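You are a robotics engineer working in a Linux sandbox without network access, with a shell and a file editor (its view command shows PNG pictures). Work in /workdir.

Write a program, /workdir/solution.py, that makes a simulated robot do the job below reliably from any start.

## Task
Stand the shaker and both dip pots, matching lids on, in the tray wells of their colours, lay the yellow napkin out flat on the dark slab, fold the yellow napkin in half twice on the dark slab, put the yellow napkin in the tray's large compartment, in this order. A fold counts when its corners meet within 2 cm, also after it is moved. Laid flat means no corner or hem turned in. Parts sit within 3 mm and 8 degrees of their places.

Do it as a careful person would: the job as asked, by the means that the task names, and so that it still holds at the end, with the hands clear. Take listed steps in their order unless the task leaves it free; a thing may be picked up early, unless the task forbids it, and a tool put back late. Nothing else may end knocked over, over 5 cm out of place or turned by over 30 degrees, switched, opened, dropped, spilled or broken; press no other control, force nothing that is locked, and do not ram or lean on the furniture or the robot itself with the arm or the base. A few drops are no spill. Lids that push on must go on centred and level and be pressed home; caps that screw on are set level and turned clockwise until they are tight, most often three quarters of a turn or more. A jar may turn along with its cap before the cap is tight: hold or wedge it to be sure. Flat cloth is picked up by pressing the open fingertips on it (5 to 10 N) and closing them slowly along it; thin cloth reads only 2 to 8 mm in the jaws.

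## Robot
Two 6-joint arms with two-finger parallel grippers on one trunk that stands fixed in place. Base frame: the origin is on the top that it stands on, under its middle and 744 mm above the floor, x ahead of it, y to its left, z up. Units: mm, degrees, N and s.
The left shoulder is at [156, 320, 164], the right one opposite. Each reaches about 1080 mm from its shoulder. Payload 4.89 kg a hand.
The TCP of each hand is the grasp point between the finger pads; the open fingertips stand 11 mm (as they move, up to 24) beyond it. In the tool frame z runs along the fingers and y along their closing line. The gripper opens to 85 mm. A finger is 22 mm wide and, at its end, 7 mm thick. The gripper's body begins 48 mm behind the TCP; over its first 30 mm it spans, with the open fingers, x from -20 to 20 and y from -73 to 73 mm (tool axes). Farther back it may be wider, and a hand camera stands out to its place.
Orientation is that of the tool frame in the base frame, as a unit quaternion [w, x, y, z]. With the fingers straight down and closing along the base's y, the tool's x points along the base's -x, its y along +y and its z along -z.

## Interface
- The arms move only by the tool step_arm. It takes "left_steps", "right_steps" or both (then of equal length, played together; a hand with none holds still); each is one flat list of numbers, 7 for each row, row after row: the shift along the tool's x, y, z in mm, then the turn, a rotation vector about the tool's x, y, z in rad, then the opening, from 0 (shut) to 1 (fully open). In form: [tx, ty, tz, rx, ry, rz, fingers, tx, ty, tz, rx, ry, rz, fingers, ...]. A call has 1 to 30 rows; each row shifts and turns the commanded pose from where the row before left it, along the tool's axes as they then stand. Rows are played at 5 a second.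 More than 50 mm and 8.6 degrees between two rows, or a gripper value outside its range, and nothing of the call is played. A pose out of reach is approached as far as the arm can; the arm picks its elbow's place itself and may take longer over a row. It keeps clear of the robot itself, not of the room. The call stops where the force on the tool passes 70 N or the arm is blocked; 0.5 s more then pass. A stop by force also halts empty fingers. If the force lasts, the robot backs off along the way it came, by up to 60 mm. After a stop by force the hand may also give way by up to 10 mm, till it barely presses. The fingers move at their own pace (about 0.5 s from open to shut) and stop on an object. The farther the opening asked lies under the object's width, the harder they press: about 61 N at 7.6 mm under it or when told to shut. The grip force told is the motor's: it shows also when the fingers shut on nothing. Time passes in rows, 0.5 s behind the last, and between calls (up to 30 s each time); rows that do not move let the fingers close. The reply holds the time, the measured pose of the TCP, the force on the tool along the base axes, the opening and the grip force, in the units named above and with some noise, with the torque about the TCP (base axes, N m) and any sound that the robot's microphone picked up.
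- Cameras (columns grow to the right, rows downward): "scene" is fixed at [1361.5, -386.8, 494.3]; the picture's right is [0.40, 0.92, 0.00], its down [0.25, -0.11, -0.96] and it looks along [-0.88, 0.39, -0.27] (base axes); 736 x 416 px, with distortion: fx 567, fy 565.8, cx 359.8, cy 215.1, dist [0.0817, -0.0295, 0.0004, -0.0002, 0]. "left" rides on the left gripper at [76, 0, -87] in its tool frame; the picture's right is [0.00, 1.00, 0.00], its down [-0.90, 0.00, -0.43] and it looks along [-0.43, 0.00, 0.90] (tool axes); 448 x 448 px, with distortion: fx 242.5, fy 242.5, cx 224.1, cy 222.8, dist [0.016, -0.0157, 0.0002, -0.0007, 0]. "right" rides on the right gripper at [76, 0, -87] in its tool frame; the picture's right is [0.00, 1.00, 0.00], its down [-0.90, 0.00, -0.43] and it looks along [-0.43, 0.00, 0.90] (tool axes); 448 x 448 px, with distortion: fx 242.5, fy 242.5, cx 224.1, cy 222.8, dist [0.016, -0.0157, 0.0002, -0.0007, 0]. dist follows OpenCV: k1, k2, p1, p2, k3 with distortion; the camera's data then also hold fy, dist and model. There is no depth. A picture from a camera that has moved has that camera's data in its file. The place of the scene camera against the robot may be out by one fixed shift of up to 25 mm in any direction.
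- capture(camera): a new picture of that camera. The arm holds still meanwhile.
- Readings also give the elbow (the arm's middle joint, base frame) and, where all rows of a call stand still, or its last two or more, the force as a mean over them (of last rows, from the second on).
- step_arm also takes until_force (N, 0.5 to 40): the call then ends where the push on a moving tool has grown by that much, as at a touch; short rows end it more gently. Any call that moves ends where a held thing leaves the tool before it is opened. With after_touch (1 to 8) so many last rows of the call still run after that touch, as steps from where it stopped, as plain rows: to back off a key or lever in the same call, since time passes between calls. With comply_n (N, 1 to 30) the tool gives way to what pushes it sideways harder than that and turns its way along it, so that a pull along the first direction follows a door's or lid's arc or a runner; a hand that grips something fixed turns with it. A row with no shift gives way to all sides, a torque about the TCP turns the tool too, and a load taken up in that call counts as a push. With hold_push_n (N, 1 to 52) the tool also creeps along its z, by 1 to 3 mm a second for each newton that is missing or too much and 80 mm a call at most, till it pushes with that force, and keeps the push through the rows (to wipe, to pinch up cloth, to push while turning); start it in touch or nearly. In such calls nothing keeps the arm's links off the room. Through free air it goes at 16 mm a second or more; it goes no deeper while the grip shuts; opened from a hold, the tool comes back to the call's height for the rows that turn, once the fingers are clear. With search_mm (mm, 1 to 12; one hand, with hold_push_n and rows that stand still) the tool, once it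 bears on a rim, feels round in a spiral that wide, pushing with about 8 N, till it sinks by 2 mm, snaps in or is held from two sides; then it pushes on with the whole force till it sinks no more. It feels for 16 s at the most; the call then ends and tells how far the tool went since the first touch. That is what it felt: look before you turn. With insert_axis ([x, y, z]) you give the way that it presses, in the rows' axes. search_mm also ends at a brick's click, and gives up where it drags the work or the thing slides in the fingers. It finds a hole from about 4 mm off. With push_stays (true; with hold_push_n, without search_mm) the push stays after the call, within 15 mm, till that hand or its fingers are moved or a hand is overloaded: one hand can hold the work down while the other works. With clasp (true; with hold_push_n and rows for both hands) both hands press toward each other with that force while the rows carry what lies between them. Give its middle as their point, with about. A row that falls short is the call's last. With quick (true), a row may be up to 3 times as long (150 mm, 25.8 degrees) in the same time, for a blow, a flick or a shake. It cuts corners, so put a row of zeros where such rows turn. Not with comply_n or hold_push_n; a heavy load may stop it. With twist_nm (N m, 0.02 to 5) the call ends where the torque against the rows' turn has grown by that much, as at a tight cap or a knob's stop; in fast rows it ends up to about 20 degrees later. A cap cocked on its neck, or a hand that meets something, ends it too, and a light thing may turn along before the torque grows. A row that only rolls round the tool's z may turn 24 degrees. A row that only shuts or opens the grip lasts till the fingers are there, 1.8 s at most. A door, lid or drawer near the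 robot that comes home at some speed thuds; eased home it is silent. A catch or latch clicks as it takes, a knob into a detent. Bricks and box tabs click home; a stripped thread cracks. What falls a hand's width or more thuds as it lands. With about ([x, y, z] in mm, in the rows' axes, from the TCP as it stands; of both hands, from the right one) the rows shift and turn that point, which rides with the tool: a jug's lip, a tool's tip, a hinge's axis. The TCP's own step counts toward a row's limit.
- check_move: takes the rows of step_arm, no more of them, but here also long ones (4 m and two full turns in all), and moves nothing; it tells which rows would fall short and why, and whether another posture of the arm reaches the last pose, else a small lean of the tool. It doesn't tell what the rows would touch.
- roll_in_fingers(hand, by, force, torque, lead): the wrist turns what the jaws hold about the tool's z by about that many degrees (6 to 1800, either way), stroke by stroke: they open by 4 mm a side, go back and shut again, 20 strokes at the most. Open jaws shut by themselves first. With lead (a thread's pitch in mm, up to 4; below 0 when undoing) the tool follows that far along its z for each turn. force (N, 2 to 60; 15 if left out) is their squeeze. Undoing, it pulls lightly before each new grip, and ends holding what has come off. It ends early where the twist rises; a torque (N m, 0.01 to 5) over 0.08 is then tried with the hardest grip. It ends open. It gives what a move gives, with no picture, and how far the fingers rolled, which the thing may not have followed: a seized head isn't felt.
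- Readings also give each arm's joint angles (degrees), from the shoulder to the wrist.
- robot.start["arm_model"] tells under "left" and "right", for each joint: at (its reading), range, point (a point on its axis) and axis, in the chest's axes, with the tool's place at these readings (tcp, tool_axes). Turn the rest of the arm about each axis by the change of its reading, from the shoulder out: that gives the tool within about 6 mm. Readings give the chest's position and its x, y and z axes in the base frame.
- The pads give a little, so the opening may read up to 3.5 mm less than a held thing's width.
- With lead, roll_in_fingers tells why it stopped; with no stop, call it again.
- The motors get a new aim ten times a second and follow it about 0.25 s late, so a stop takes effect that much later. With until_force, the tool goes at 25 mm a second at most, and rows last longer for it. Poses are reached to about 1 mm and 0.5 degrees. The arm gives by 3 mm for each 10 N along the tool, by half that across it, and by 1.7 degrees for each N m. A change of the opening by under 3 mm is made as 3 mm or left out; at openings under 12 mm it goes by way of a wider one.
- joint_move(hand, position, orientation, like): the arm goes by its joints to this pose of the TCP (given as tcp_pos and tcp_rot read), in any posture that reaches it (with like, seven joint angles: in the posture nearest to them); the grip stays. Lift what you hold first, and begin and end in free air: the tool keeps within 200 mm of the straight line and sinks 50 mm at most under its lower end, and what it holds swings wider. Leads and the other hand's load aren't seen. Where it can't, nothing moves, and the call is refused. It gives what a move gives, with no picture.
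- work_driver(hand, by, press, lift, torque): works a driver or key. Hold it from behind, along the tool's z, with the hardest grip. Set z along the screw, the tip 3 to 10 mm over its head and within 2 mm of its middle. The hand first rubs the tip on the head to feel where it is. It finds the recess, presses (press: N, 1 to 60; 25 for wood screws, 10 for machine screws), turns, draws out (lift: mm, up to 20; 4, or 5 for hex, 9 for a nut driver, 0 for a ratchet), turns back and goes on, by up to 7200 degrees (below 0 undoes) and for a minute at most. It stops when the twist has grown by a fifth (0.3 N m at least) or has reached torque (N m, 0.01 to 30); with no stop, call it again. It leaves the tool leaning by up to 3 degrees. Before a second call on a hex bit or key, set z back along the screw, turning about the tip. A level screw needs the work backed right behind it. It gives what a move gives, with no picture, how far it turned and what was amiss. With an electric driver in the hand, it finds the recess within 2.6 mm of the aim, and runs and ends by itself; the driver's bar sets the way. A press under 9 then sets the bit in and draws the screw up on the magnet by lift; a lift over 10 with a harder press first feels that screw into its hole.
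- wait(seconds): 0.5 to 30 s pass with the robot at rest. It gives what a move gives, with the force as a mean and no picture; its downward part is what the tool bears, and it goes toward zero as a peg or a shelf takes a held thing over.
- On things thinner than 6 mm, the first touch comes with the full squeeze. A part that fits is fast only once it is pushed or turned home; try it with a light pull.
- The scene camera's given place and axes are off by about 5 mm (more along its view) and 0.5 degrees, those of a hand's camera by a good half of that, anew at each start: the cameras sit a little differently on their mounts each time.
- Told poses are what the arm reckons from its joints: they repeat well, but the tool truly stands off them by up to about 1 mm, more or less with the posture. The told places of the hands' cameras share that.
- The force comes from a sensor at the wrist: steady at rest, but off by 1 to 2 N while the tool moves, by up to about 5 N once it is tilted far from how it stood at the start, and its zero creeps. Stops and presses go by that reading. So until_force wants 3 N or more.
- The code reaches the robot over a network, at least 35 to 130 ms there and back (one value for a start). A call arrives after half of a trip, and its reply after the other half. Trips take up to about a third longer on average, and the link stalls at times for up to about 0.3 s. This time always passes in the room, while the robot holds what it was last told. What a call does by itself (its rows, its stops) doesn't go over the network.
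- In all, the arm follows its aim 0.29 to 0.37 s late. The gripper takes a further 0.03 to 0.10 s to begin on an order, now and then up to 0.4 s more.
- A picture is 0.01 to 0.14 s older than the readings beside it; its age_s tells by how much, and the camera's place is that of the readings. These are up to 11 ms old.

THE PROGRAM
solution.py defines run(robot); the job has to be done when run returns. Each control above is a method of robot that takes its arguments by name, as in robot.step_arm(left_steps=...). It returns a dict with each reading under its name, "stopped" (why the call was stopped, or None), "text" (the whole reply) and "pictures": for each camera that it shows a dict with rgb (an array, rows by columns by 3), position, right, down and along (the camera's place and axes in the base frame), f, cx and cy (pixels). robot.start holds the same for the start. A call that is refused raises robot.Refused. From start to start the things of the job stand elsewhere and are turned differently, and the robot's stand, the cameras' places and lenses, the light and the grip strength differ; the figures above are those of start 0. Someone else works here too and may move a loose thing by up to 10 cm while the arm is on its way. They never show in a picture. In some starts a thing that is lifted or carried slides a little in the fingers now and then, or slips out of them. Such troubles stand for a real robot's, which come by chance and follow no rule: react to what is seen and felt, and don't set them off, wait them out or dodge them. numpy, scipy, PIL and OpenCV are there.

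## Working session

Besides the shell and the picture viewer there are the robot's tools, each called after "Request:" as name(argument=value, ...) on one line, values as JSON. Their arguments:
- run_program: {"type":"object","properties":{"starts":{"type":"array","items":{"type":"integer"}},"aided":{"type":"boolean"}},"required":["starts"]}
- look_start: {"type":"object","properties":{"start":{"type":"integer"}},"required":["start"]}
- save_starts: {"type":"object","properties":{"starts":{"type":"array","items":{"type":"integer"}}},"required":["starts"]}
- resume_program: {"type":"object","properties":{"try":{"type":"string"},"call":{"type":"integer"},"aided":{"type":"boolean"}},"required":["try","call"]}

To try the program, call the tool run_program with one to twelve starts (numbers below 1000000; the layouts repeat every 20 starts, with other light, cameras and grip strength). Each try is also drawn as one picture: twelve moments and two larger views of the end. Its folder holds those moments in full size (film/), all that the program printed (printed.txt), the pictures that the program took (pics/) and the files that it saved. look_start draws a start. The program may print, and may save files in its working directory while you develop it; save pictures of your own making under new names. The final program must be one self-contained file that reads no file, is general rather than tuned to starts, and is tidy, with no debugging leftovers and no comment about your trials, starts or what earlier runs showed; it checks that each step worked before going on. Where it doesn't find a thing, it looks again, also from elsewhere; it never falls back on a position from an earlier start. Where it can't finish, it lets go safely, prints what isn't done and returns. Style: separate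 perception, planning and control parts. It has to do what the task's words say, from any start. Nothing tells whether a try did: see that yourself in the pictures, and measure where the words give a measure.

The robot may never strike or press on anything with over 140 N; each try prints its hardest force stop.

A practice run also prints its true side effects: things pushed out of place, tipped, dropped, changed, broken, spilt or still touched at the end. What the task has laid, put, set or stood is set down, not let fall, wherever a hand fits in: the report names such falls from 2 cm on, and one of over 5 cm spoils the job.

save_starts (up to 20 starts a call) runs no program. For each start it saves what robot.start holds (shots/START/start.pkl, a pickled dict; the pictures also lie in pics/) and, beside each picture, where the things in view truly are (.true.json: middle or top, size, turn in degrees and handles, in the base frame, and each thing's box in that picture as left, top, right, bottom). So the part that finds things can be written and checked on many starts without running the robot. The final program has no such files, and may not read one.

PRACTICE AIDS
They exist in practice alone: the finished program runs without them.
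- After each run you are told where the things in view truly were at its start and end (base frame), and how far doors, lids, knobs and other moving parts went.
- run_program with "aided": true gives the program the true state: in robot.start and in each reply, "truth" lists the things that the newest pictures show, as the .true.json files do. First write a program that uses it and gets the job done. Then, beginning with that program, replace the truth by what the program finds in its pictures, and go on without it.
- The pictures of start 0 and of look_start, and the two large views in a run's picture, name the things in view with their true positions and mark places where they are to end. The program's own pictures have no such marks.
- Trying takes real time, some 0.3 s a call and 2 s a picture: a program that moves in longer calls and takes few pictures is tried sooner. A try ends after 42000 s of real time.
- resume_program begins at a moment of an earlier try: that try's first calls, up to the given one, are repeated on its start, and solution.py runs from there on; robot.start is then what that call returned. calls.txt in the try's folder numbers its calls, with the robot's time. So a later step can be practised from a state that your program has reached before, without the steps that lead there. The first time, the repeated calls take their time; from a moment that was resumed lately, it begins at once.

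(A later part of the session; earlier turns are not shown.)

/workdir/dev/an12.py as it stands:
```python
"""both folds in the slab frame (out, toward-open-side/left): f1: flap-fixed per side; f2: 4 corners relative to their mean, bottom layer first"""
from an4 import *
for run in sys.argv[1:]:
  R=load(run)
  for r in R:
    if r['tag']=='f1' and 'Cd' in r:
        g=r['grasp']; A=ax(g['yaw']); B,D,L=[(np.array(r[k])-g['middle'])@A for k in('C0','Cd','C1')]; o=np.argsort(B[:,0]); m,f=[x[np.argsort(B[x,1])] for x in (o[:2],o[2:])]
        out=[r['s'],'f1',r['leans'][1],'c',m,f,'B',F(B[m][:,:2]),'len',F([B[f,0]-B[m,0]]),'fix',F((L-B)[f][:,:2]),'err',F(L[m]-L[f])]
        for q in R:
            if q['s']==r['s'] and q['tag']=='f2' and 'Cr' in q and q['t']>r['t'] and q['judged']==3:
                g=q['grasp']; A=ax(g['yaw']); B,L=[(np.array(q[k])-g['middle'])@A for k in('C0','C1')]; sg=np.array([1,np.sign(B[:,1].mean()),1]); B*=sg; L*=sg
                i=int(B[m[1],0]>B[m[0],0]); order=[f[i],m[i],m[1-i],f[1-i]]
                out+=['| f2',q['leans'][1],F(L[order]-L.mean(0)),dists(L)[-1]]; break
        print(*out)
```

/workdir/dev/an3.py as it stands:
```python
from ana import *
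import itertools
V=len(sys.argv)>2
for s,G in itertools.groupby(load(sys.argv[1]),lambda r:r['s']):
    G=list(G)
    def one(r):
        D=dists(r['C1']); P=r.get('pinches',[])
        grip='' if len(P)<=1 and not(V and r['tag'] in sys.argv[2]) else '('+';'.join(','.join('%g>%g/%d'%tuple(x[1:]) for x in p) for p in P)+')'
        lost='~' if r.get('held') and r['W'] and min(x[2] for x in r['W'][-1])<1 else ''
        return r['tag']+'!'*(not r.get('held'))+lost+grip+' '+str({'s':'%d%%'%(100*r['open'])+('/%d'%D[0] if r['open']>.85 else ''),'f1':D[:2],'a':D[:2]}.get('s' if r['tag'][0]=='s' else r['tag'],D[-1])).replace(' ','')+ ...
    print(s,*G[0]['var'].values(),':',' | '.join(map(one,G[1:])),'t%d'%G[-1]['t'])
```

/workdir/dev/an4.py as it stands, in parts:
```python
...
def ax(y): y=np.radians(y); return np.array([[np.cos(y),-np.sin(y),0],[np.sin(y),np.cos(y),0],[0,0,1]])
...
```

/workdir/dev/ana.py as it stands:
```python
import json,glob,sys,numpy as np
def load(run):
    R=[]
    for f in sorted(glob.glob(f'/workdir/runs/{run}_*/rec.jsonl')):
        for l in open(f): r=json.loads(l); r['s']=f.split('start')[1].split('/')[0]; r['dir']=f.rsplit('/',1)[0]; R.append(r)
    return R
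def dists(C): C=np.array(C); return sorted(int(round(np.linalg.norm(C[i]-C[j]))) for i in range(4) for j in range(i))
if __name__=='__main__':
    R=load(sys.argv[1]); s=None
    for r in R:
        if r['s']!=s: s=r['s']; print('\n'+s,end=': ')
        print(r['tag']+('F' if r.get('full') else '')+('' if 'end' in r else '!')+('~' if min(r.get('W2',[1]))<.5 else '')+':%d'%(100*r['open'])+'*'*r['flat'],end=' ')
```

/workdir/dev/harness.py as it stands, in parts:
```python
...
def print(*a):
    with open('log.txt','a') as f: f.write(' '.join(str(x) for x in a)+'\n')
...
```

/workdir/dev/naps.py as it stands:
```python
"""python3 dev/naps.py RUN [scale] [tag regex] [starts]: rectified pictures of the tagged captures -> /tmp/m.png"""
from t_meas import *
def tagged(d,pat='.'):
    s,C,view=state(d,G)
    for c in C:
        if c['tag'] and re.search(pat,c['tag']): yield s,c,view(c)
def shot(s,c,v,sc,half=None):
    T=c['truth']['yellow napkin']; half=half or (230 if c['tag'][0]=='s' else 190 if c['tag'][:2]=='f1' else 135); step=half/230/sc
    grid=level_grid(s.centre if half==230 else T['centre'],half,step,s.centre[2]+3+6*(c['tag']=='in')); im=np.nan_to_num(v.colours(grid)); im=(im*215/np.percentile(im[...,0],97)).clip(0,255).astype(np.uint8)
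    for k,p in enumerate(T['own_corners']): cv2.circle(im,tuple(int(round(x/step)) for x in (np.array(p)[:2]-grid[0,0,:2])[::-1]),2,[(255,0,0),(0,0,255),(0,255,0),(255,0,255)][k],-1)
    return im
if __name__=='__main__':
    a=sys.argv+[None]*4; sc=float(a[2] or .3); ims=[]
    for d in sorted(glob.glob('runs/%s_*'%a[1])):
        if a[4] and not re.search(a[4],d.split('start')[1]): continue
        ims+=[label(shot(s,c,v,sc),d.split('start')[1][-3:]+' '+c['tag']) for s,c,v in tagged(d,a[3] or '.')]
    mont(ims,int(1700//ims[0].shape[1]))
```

```bash
cd /workdir; cat > dev/rg.sh <<'E'
grep -E "^(${2:-RIGID|grey|red|green|napkin|put|nudge|CAL})" /workdir/runs/$1_*/log.txt | sed "s/.*_start//; s/.log.txt//; s/put ('\(...\)[a-z]*', '\(.\)[a-z]*') \(.\)[a-z]* /\1\2 \3/; s/ False//; s/ True/ T/; s/nudge/n/" | cut -c1-130 | awk -F: '{if($1!=p){printf "\n%s:",$1;p=$1}; $1=""; printf "%s |",$0}' | cut -c1-${3:-900}; echo
E
bash dev/rg.sh 037; cd dev; python3 an3.py 037
```

```text
1920: gres r30 0.2 1.7 | gres l0 -0.4 1.5 | redp l30 -0.5 3.3 | grep l45 0.8 2.0 | redl l15 -1.2 0.4 T | grel l0 -1.1 1.8 T | RIGID 0.7/z5/t0 1.8/z5/t0 0.2/z5/t0 0.0/z39/t0 1.4/z39/t0 | CAL [221.9 125.   -3.2 -31.5 209.7 233.2] [222.0, 125.0, -4.0] -32.0 |
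1948: gres l30 0.1 1.6 | redp r45 0.1 0.2 | grep l15 0.7 0.6 | redl r45 -1.6 0.7 T | grel l15 -2.1 1.2 T | RIGID 1.0/z6/t0 0.3/z6/t0 1.0/z6/t0 1.0/z41/t0 1.0/z41/t0 | CAL [297.8 111.6  -3.8  -2.4 210.  233.4] [298.0, 112.0, -4.0] -2.0 |
1974: gres r45 0.7 1.7 | n 5.5 7.2 | n 5.5 0.1 | redp l45 0.1 0.6 | grep r30 0.3 0.4 | redl l30 -2.0 0.8 T | grel r30 -1.7 1.5 T | RIGID 1.8/z6/t0 0.8/z6/t0 2.0/z6/t0 0.0/z39/t0 1.0/z39/t0 | CAL [330.9  30.6  -0.7  -5.5 209.8 233.2] [331.0, 31.0, -1.0] -6.0 |
1996: gres r45 1.0 2.7 | redp r30 0.4 1.1 | grep r0 -0.2 1.2 | n 2.5 2.6 | n 2.5 2.6 | n 2.5 2.6 | n 2.5 2.3 | n 2.5 2.5 | n 2.5 2.6 | n 2.5 2.6 | redl l15 2.6 0.4 T | grel r0 -1.7 0.3 T | RIGID 1.7/z6/t0 0.4/z6/t0 2.3/z6/t0 0.0/z43/t0 1.4/z43/t0 | CAL [ 261.5 -139.    -3.6   -3.3  209.5  233.2] [261.0, -138.0, -3.0] -3.0 |
2003: gres l45 1.1 1.6 | redp r45 0.2 1.4 | grep l15 1.1 1.3 | redl r45 -1.5 0.4 T | grel l15 -2.3 0.8 T | RIGID 1.7/z6/t0 2.5/z6/t0 0.9/z6/t0 2.0/z44/t0 1.0/z44/t0 | CAL [299.8  53.3  -4.   -3.2 209.7 233.2] [300.0, 54.0, -4.0] -3.0 |
2039: gres r15 0.2 2.6 | redp r30 0.1 1.3 | n 5.1 5.0 | n 5.1 5.0 | n 5.1 5.1 | n 5.1 5.0 | n 5.1 4.9 | n 5.1 5.1 | n 5.1 5.2 | grep l15 5.2 1.2 | redl r30 -1.0 0.2 T | green lid  a move stopped in row 17 (right hand)  the held thing left the tool; the commanded pose is now the measured one | grel l0 -1.1 0.6 T | RIGID 1.6/z6/t0 1.6/z6/t0 2.2/z6/t0 1.0/z39/t0 1.0/z39/t0 | CAL [306.7  -3.   -9.2  -5.8 209.8 233.2] [306.0, -3.0, -10.0] -6.0 |
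2047: gres r0 0.2 1.5 | redp l0 0.0 0.6 | grep l15 0.3 1.2 | redl r0 -1.5 1.1 T | grel r45 -1.3 4.3 T | RIGID 1.2/z6/t0 1.0/z6/t0 1.7/z6/t0 1.0/z40/t0 1.0/z40/t0 | CAL [324.9 -69.7  -7.2   2.3 209.9 233.6] [324.0, -70.0, -8.0] 2.0 |
2062: gres r15 -0.3 1.6 | redp l0 0.2 0.8 | grep r15 0.3 0.7 | redl l30 -0.9 0.4 T | grel l45 -2.6 2.6 T | RIGID 1.1/z6/t0 1.5/z6/t0 1.2/z6/t0 1.4/z39/t0 1.0/z39/t0 | CAL [268.8  64.1  -2.1 -11.3 209.8 233.1] [269.0, 64.0, -2.0] -11.0 |
2085: gres r0 0.5 2.0 | redp r0 0.2 0.6 | grep r0 0.1 1.5 | redl r45 -1.9 2.9 T | green lid  the fingers didn't get round it | grel r15 -2.0 0.4 T | RIGID 0.8/z6/t0 0.8/z6/t0 2.3/z6/t0 1.4/z42/t0 1.4/z42/t0 | CAL [318.6   5.8  -6.1 -10.3 209.7 233.1] [318.0, 6.0, -6.0] -10.0 |
2112: gres l0 0.5 1.0 | redp l0 -0.0 0.3 | grep r0 1.3 0.8 | redl l0 -1.4 1.3 T | grel l0 -1.9 0.8 T | RIGID 2.0/z6/t0 2.1/z6/t0 1.8/z6/t0 2.0/z41/t0 1.0/z41/t0 | CAL [312.1 144.2  -6.9  -2.3 209.7 233.2] [312.0, 144.0, -8.0] -2.0 |
2135: n 5.9 0.1 | gres l0 0.1 2.1 | redp r0 0.3 0.6 | grep l15 0.9 0.8 | redl r0 -1.6 0.2 T | grel l0 -1.5 0.6 T | RIGID 1.0/z6/t0 1.8/z6/t0 1.1/z6/t0 1.0/z42/t0 1.0/z42/t0 | CAL [302.6  -6.2 -10.2   6.4 209.9 233.7] [302.0, -7.0, -10.0] 6.0 |
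2158: gres r0 0.0 3.4 | redp r30 -0.4 1.1 | grep r15 0.3 1.5 | redl r45 -2.4 3.3 T | grel l30 -2.3 2.0 T | RIGID 1.0/z6/t0 1.2/z6/t0 1.0/z6/t0 1.0/z40/t0 1.0/z40/t0 | CAL [317.9  11.   -8.6  -3.1 209.9 233.6] [318.0, 12.0, -9.0] -3.0 |

1920 0.85 0 : s 65%=0 | sl 66%=0 | sh 97%/320=1 | sm 97%/318=1 | f1 [5,19]=2 | a [5,21]=2 | f2 12=3 | b 15=3 | in 11=3 | b 14=3 | in 18=3 | b 18=3 | in 19=3 | b 19=3 | in 13=3 | b 12=3 | in 11=4 t1097
1948 1.05 0 : sl 43%=0 | s 67%=0 | sl 67%=0 | sh 97%/319=1 | sm 97%/317=1 | f1 [6,7]=2 | a [9,13]=2 | f2 12=3 | b 13=3 | in 11=3 | b 11=3 | in 12=3 | b 13=3 | in 17=3 | b 19=3 | in 13=3 | b 12=3 | in 14=4 t1087
1974 0.85 0 : s 68%=0 | sl 68%=0 | sh 96%/314=1 | sm 95%/314=1 | f1 [7,10]=2 | a [8,10]=2 | f2 8=3 | b 10=3 | in 13=3 | b 10=3 | in 11=3 | b 10=3 | in 16=3 | b 16=3 | in 19=3 | b 19=3 | in 23=4 t1035
1996 1.05 0 : s 66%=0 | sl 68%=0 | sh 99%/315=1 | sm 98%/314=1 | f1 [5,13]=2 | a [3,13]=2 | f2 16=3 | b 13=3 | in 9=0 t779
2003 0.85 0 : s 69%=0 | sl 69%=0 | sh 97%/318=1 | sm 97%/318=1 | f1 [3,9]=2 | a [4,13]=2 | f2 20=3 | b 23=0 t679
2039 1.05 0 : s 67%=0 | sl 66%=0 | sh 95%/313=1 | sm 95%/312=1 | f1 [2,4]=2 | a [2,7]=2 | f2 11=3 | b 18=3 | in 13=3 | b 19=3 | in 18=3 | b 19=3 | in 17=3 | b 21=3 | in 15=3 | b 14=3 | in 13=4 t1115
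2047 0.85 0 : s 69%=0 | sl 68%=0 | sh 98%/318=1 | sm 98%/320=1 | f1 [7,10]=2 | a [7,14]=2 | f2 8=3 | b 14=3 | in 15=3 | b 14=3 | in 14=3 | b 14=3 | in 15=0 t852
2062 1.05 0 : s 64%=0 | sl 62%=0 | sh 95%/295=0 | sl 94%/293=0 | sh 98%/304=0 | sl 96%/297=0 | sh 94%/295=0 | sl 93%/296=0 | sh 99%/310=1 | sm 98%/315=1 | f1 [10,28]=2 | a [10,25]=2 | f2 14=3 | b 14=3 | in 16=0 t1088
2085 0.85 0 : s 68%=0 | sl 68%=0 | sh 97%/319=1 | sm 97%/318=1 | f1 [9,12]=2 | a [9,13]=2 | f2 11=3 | b 13=3 | in 36=3 | b 43=3 | in 36=3 | b 36=3 | in 28=0 t867
2112 1.05 0 : s 67%=0 | sl 68%=0 | sh 98%/317=1 | sm 97%/319=1 | f1 [4,9]=2 | a [7,9]=2 | f2 9=3 | b 13=3 | in 7=3 | b 10=3 | in 6=3 | b 8=3 | in 11=3 | b 11=3 | in 12=3 | b 17=3 | in 15=4 t1046
2135 0.85 0 : s 68%=0 | sl 67%=0 | sh 94%/308=1 | sm 93%/305=1 | f1 [7,13]=2 | a [8,13]=2 | f2 15=3 | b 16=3 | in 22=3 | b 21=3 | in 24=3 | b 24=3 | in 38=3 | b 37=3 | in 40=3 | b 38=3 | in 18=4 t1031
2158 1.05 0 : s 69%=0 | sl 69%=0 | sh 97%/315=1 | sm 96%/318=1 | f1 [3,10]=2 | a [8,10]=2 | f2 18=3 | b 18=3 | in 20=0 t698
```

```bash
cd /workdir && cat dev/naps2.py dev/hg.py dev/an4.py dev/an11.py; python3 dev/naps2.py 037 0.45 '^in$' 0:60
```

```text
"""python3 dev/naps2.py RUN scale tagregex a:b [startregex]"""
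import itertools
from naps import *
a=sys.argv+[None]; sc=float(a[2]); ims=[]; lo,hi=map(int,a[4].split(':'))
for d in sorted(glob.glob('runs/%s_*'%a[1])):
    if a[5] and not re.search(a[5],d.split('start')[1]): continue
    ims+=[label(shot(s,c,v,sc),d.split('start')[1][-3:]+' '+c['tag']+' %d'%(100*c['truth']['yellow napkin']['lies_open'])) for s,c,v in itertools.islice(tagged(d,a[3]),lo,hi)]
mont(ims,int(1700//ims[0].shape[1]))
"""python3 dev/hg.py RUN tagre [startre]: scene crops of the hanging cloth and whole wrist pictures"""
from naps import *
a=sys.argv+[None]*2; ims=[]
for d in sorted(glob.glob('runs/%s_*'%a[1])):
    if a[3] and not re.search(a[3],d.split('start')[1]): continue
    for n,tag in re.findall(r'^tag (\d+) (\S+)',open(d+'/log.txt').read(),re.M):
        if not re.search(a[2],tag): continue
        c=pickle.load(open(d+'/cap%03d.pk'%int(n),'rb')); im=np.asarray(c['pic']['rgb'])
        if c['cam']=='scene': u,v=Camera(c['pic']).pixels(np.array(c['truth']['yellow napkin']['centre'])); im=cv2.getRectSubPix(im,(150,150),(u,v))
        ims.append(label(cv2.resize(im,(280,280),interpolation=cv2.INTER_CUBIC),d.split('start')[1][-3:]+' '+tag+' '+c['cam'][0]))
mont(ims,6)
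"""corners relative to the grasp before (fwd,left), hanging (fwd,left,down), laid (back,left)"""
from ana import *
def ax(y): y=np.radians(y); return np.array([[np.cos(y),-np.sin(y),0],[np.sin(y),np.cos(y),0],[0,0,1]])
F=lambda A:' '.join(','.join('%d'%round(x) for x in p) for p in A)
def rel(r):
    g,l=r['grasp'],r['lay']; B=(np.array(r['C0'])-g['middle'])@ax(g['yaw']); H=(np.array(r['Ch'])-np.mean(r['Ph'],0))@ax(l['yaw']); L=(np.array(r['C1'])-l['end'])@ax(l['yaw']); return B,H,L
if __name__=='__main__':
  for r in load(sys.argv[1]):
    if r['tag']==sys.argv[2] and 'Ch' in r and (len(sys.argv)<4 or r['s'] in sys.argv[3]):
        B,H,L=rel(r); print(r['s'],'T%d'%((r['lay']['yaw']-r['grasp']['yaw']+180)%360-180),'B',F(B[:,:2]),'| H',F(H*[1,1,-1]),'| L',F(L[:,:2]*[-1,1]))
"""stows: corners before (out,left,z), scooped, hanging (fwd,left,down from fingertips), laid-held and final (fwd,left,z from the lay's end)"""
from an4 import *
for run in sys.argv[1:]:
  for r in load(run):
    if r['tag']=='in' and 'Cd' in r:
        g,l=r['grasp'],r['lay']; A=ax(l['yaw']); B=(np.array(r['C0'])-g['middle'])@ax(r['slab'][1])
        print(r['s'],g['lean'],r['leans'][1],'B',F(B),*(['| H',F((np.array(r['Ch'])-r['Ph'][0])@A*[1,1,-1])] if 'Ch' in r else []),'| D',F((np.array(r['Cd'])-l['end'])@A),'| L',F((np.array(r['C1'])-l['end'])@A),dists(r['C1'])[-1])
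```

View /tmp/m.png

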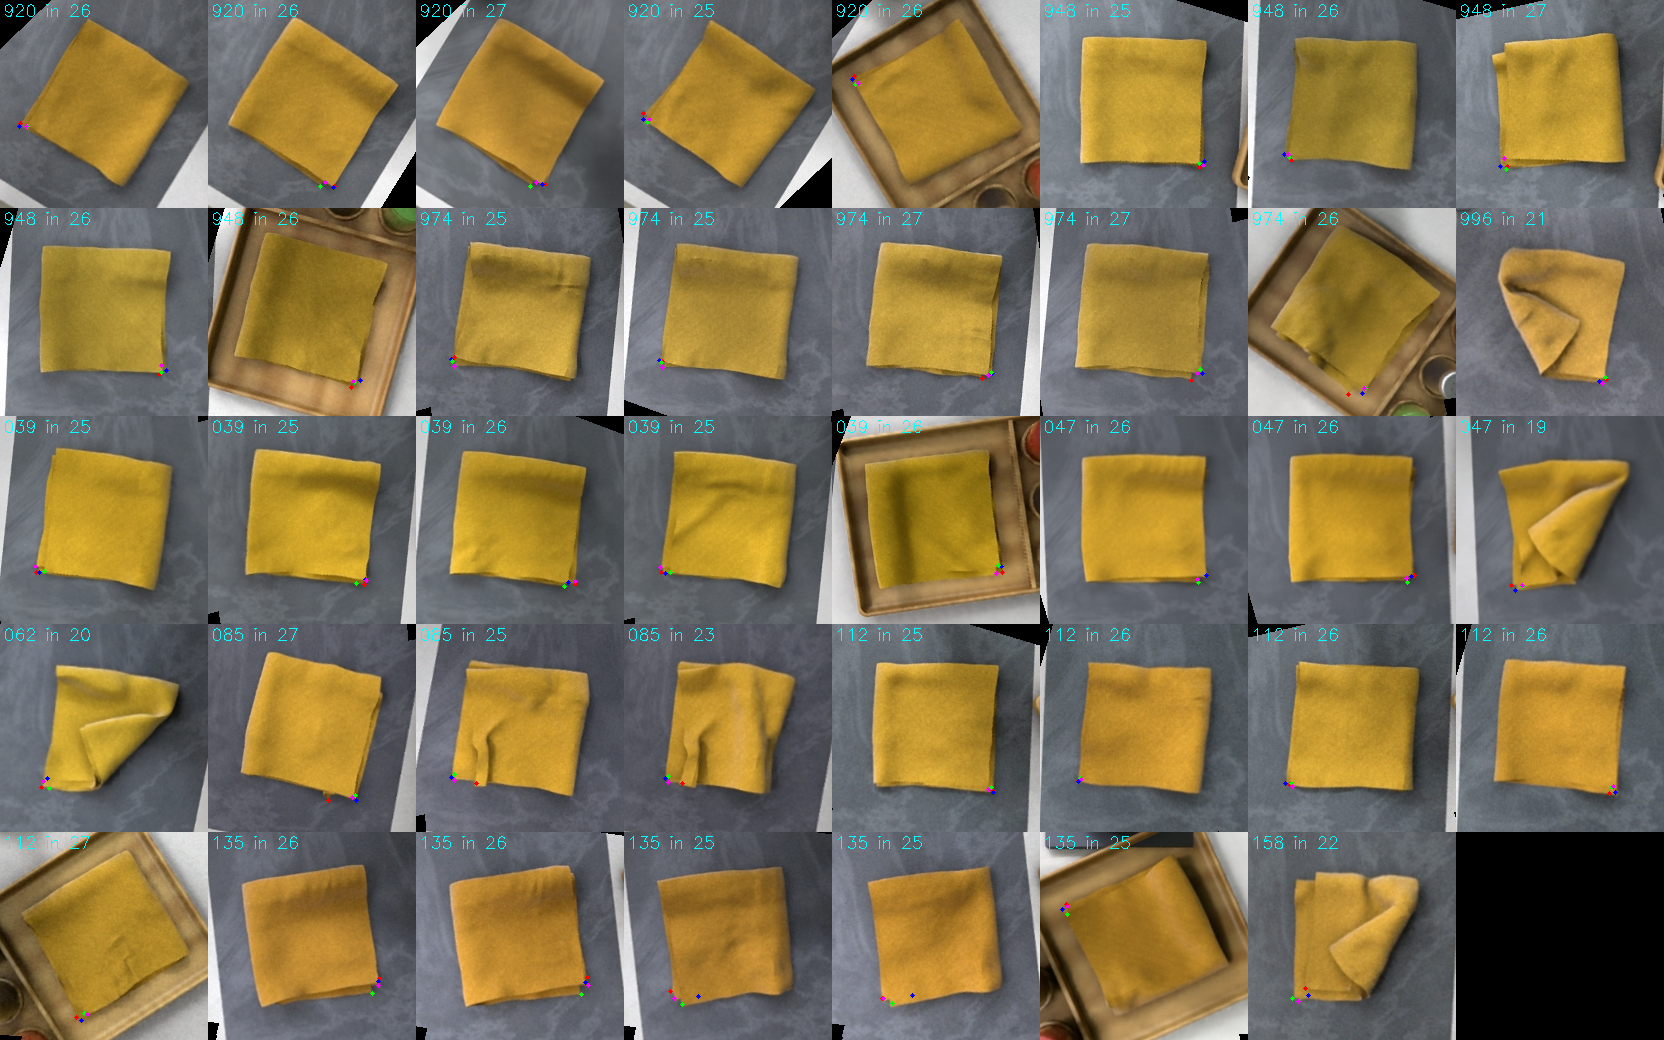

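```bash
cd /workdir/dev && cat > an15.py <<'E'
from an4 import *
import itertools
for run in sys.argv[1:]:
 for s,G in itertools.groupby(load(run),lambda r:r['s']):
  o=[]
  for r in G:
    if r['tag']=='in' and 'Cd' in r:
        g=r['grasp']; B=(np.array(r['C0'])-g['middle'])@ax(r['slab'][1]); h,H=list(r['holds'].items())[0]
        o.append('%+d i%d %s%d T%d %d>%d %d%%'%(g['lean'],abs(B[:,1]).mean(),h[0],H[2]*np.sign(H[1]),(r['lay']['yaw']-g['yaw']+180)%360-180,dists(r['C0'])[-1],dists(r['C1'])[-1],100*r['open'])); v=r['var']
  if o: print(s,*list(v.values())[:1],' | '.join(o))
E
python3 an15.py 037; cd ..; python3 dev/hg.py 037 whin '1996|2062|2158|2047|2085|1948'
```

```text
1920 0.85 +55 i52 l15 T0 15>11 26% | -55 i51 l0 T-180 14>18 26% | +55 i39 r0 T0 18>19 27% | -55 i55 l15 T-180 19>13 25% | +55 i50 l0 T-27 12>11 26%
1948 1.05 +55 i52 r0 T0 13>11 25% | -55 i52 l0 T-180 11>12 26% | +55 i41 r0 T0 13>17 27% | -55 i57 l0 T-180 19>13 26% | +55 i51 l0 T-13 12>14 26%
1974 0.85 -55 i53 r0 T-180 10>13 25% | +55 i53 r-15 T0 10>11 25% | -55 i44 r0 T-180 10>16 27% | +55 i57 r-15 T0 16>19 27% | +55 i49 l15 T-30 19>23 26%
1996 1.05 -55 i49 r0 T-180 13>9 21%
2039 1.05 +55 i51 r0 T0 18>13 25% | -55 i49 r0 T-180 19>18 25% | +55 i43 l0 T0 19>17 26% | -55 i56 r0 T-180 21>15 25% | +55 i50 l0 T103 14>13 26%
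2047 0.85 -55 i54 l0 T-180 14>15 26% | +55 i49 r0 T0 14>14 26% | -55 i41 l0 T-180 14>15 19%
2062 1.05 -55 i51 r0 T-180 14>16 20%
2085 0.85 +55 i51 r0 T0 13>36 27% | -55 i43 r0 T-179 43>36 25% | +55 i36 r0 T0 36>28 23%
2112 1.05 +55 i53 r-15 T0 13>7 25% | -55 i52 l0 T-180 10>6 26% | +55 i44 r0 T0 8>11 26% | -55 i58 l0 T-180 11>12 26% | +55 i51 l-15 T-55 17>15 27%
2135 0.85 -55 i54 l0 T-180 16>22 26% | +55 i51 l0 T0 21>24 26% | -55 i43 l0 T-180 24>38 25% | +55 i52 l0 T0 37>40 25% | +55 i45 l15 T-72 38>18 25%
2158 1.05 -55 i47 r0 T180 18>20 22%
```

View /tmp/m.png

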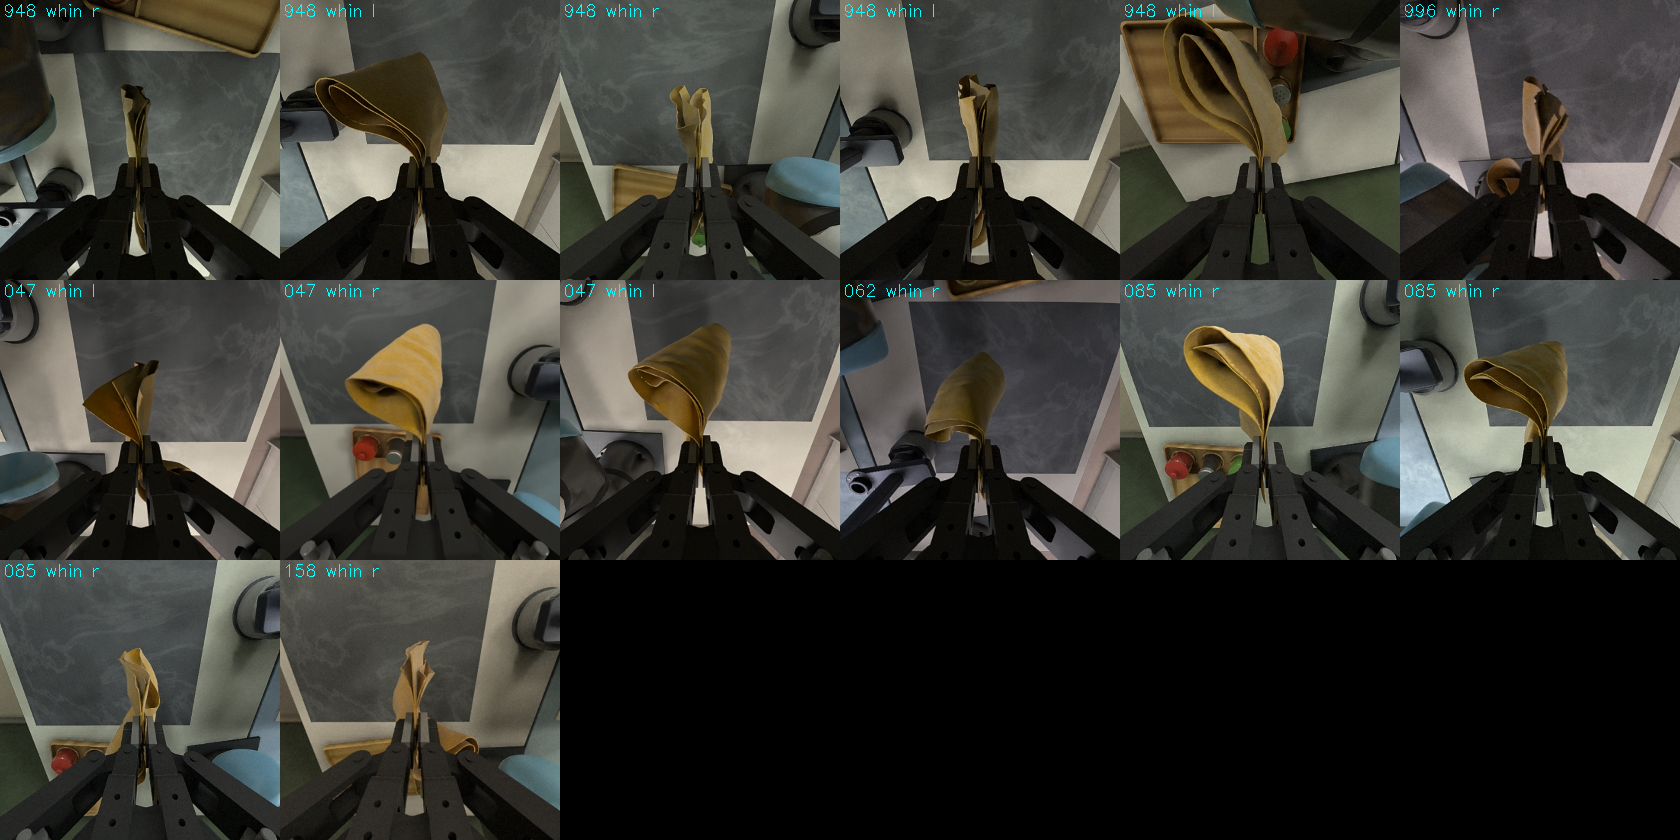

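```bash
cd /workdir/dev && python3 an15.py 034 035 | grep -v True; python3 an11.py 037 | grep -E "^(2085|1974|2135)" | cut -c1-260; cd ..; python3 dev/hg.py 037 'w[rd](f2|b|in)' '2085' 
```

```text
1441 22 +55 i78 l0 T-78 14>188 15%
1488 22 -55 i76 l0 T76 12>23 27%
1505 15 +40 i80 l0 T-4 17>82 26%
1532 22 +55 i65 l-30 T34 138>186 25%
1547 15 +55 i74 l-15 T-5 29>102 25%
1582 15 +55 i77 l15 T-78 15>105 25%
1619 22 -55 i75 l-15 T-76 18>166 25%
1629 15 +55 i78 l15 T-95 16>106 26%
1824 False -55 i41 r0 T-180 16>17 23%
1846 False +55 i47 r0 T0 10>12 28% | -55 i46 r15 T-180 14>12 20%
1870 False -55 i41 l0 T-179 19>23 26% | +55 i45 r0 T0 18>21 27% | -55 i36 l0 T-179 21>20 26% | +55 i53 r0 T0 20>18 25% | -55 i45 l0 T78 18>20 26%
1893 False +55 i44 r0 T0 13>12 27% | -55 i44 l0 T-179 12>12 25% | +55 i39 r0 T0 12>12 22%
1917 False -55 i43 r0 T-180 18>16 26% | +55 i36 l0 T0 15>15 26% | -55 i32 r0 T-180 15>14 25% | +55 i50 l-15 T0 15>16 26% | +55 i45 l0 T19 18>19 26%
1974 -55 35 B 22,55,-2 25,55,1 22,53,2 29,49,2 | H -6,-53,-8 1,-56,-12 13,-52,-14 14,-49,-18 | D 6,-53,18 12,-55,18 14,-54,18 20,-51,19 | L 12,-54,7 15,-58,3 18,-57,2 24,-54,2 13
1974 55 35 B 14,-52,3 11,-56,3 13,-54,2 20,-51,1 | H -2,-60,-10 3,-64,-8 5,-62,-8 5,-60,-14 | D 11,-51,21 12,-54,16 13,-53,15 21,-48,17 | L 17,-52,7 16,-56,3 18,-53,3 25,-51,3 11
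1974 -55 35 B 18,-43,6 17,-48,2 18,-46,1 25,-42,1 | H 2,37,-14 -9,48,-13 -9,46,-14 -10,44,-19 | D 12,36,22 6,50,26 7,47,28 9,45,33 | L 25,37,1 17,50,3 16,48,5 20,44,6 16
1974 55 35 B 25,50,-2 17,63,3 16,60,4 22,56,5 | H 1,43,-16 -4,56,-4 -6,53,-6 -6,50,-12 | D 16,51,23 9,63,14 5,61,18 7,58,25 | L 25,51,1 14,64,4 9,61,4 15,58,6 19
1974 55 35 B 30,43,-2 19,56,4 15,52,4 21,49,5 | H 2,49,-22 4,62,-11 -5,59,-10 -5,56,-13 | D 20,40,28 20,51,17 9,50,21 10,48,25 | L 37,41,1 25,56,4 18,55,4 19,54,5 23
2085 55 35 B 25,54,-9 26,55,0 18,50,1 29,47,0 | H 14,51,-18 -3,55,-18 -13,48,-14 -12,46,-25 | D 35,12,12 22,52,19 12,49,22 14,48,33 | L 39,16,0 32,52,3 26,49,5 30,46,12 36
2085 -55 35 B 21,18,-21 23,56,-1 17,52,1 22,49,1 | H -1,-21,-23 16,-49,-18 16,-49,-13 16,-47,-17 | D 14,-20,34 22,-50,22 18,-50,17 25,-44,17 | L 31,-21,17 29,-54,2 23,-52,2 31,-50,1 36
2085 55 35 B 25,-16,19 18,-46,2 13,-43,1 20,-43,0 | H -1,-15,-28 -3,-46,-16 -1,-41,-9 3,-40,-17 | D 16,-14,37 12,-45,24 10,-40,17 17,-39,23 | L 29,-20,19 27,-43,3 23,-40,2 31,-38,2 28
2135 -55 35 B 19,-57,-2 24,-55,-14 30,-50,-1 28,-56,-1 | H -9,56,-12 -14,54,-19 8,48,-24 4,54,-21 | D 10,56,21 11,56,30 26,45,24 19,53,25 | L 17,57,4 19,56,13 34,46,1 25,55,1 22
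2135 55 35 B 11,55,4 19,51,12 28,45,-4 19,53,-1 | H -7,57,-2 -9,50,-13 6,46,-21 6,54,-11 | D 6,56,9 8,52,23 22,44,22 16,53,14 | L 8,56,4 14,52,14 29,45,1 18,56,1 24
2135 -55 35 B 7,47,4 15,43,13 28,37,-3 18,46,1 | H 4,-48,0 8,-45,-11 -4,-34,-23 0,-45,-10 | D 5,-48,8 17,-8,5 13,-36,33 9,-45,25 | L 10,-50,3 20,-14,1 27,-36,13 19,-46,10 38
2135 55 35 B 8,-65,-1 17,-30,-6 24,-52,-1 16,-61,0 | H 0,-66,-13 16,-53,-19 -5,-52,-29 -2,-60,-19 | D 22,-64,9 21,-19,3 17,-52,36 18,-59,23 | L 22,-63,1 23,-24,1 30,-51,19 23,-61,16 40
2135 55 20 B 17,-58,-1 18,-22,-7 28,-46,13 20,-56,10 | H 8,-50,-14 24,-33,-16 7,-37,-25 7,-47,-17 | D 18,-55,26 25,-46,21 8,-44,40 9,-54,33 | L 26,-57,7 33,-53,1 30,-45,17 26,-55,13 18
```

View /tmp/m.png

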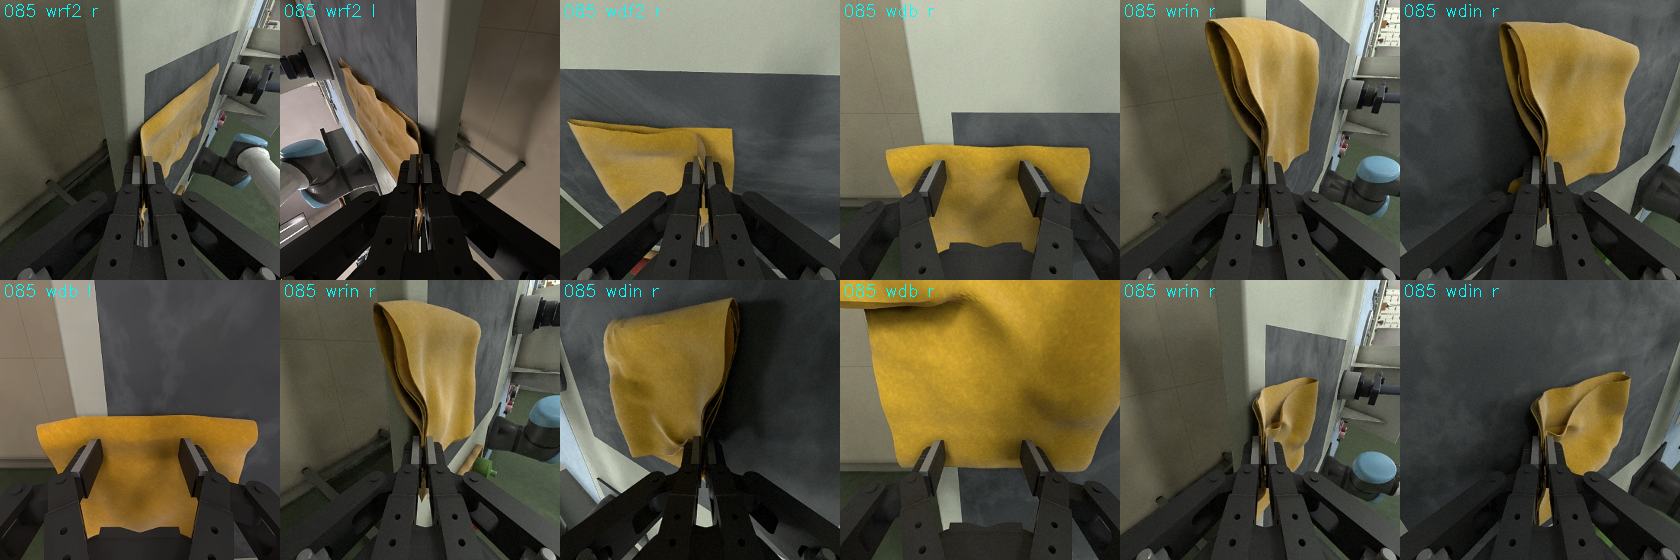

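```bash
cd /workdir/dev && python3 an12.py 037; cd ..; python3 dev/naps2.py 037 0.62 '^(f1|a|f2|b)$' 0:4 '2003|2158|1996|2135|1920|2062'
```

```text
1920 f1 -10 c [0 3] [1 2] B -22,-159 -28,159 len 324,327 fix 3,1 1,-2 err -5,2,2 4,-12,14 | f2 -10 5,4,-2 4,-1,-1 -5,0,1 -4,-3,2 12
1948 f1 25 c [1 0] [2 3] B -21,-158 -20,160 len 323,320 fix 2,1 1,0 err 0,-1,6 4,-6,0 | f2 40 3,-2,-2 -3,3,-2 3,-1,-2 -3,1,7 12
1974 f1 25 c [2 1] [3 0] B -19,-158 -19,159 len 325,314 fix 6,1 2,0 err -4,1,6 1,0,10 | f2 10 2,-2,-2 1,1,0 0,-2,1 -3,3,2 8
1996 f1 10 c [1 0] [2 3] B -26,-157 -18,157 len 326,322 fix 1,-1 1,0 err 4,9,8 -5,-2,1 | f2 10 -1,0,-2 -8,4,0 6,-4,0 4,0,1 16
2003 f1 40 c [1 0] [2 3] B -20,-159 -19,159 len 324,320 fix 0,0 1,0 err 2,5,7 1,-3,0 | f2 40 -1,-10,0 -4,-8,0 5,8,-2 0,10,2 20
2039 f1 40 c [0 3] [1 2] B -21,-157 -25,155 len 316,325 fix 2,0 4,-2 err 1,1,1 -4,1,1 | f2 25 0,2,-3 2,2,-2 4,-4,2 -6,1,4 11
2047 f1 40 c [0 3] [1 2] B -18,-161 -27,159 len 325,327 fix 1,1 2,-2 err -7,0,2 2,-10,1 | f2 40 3,3,-2 2,-4,-1 -5,0,0 0,2,2 8
2062 f1 10 c [3 2] [0 1] B -13,-151 -13,163 len 323,317 fix 2,-1 7,-1 err -12,25,1 5,-8,3 | f2 10 1,-1,-2 -7,5,-1 2,-6,1 4,2,2 14
2085 f1 0 c [2 1] [3 0] B -21,-160 -18,159 len 326,321 fix 1,0 1,-1 err -12,2,1 -3,-1,8 | f2 10 3,2,-3 3,1,0 -2,-7,1 -4,4,1 11
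2112 f1 25 c [2 1] [3 0] B -18,-159 -21,160 len 325,320 fix 2,0 0,-1 err -2,3,1 3,0,9 | f2 40 2,-4,-1 1,1,0 -1,-1,1 -3,4,1 9
2135 f1 40 c [0 3] [1 2] B -19,-156 -28,149 len 318,326 fix 2,1 2,0 err -12,2,6 0,-6,3 | f2 40 1,4,-4 2,-9,-1 1,1,2 -4,4,3 15
2158 f1 40 c [2 1] [3 0] B -22,-158 -19,160 len 327,317 fix 2,1 0,0 err -1,3,0 5,-2,8 | f2 25 -5,-8,-1 -6,-1,0 9,3,-1 2,6,3 18
```

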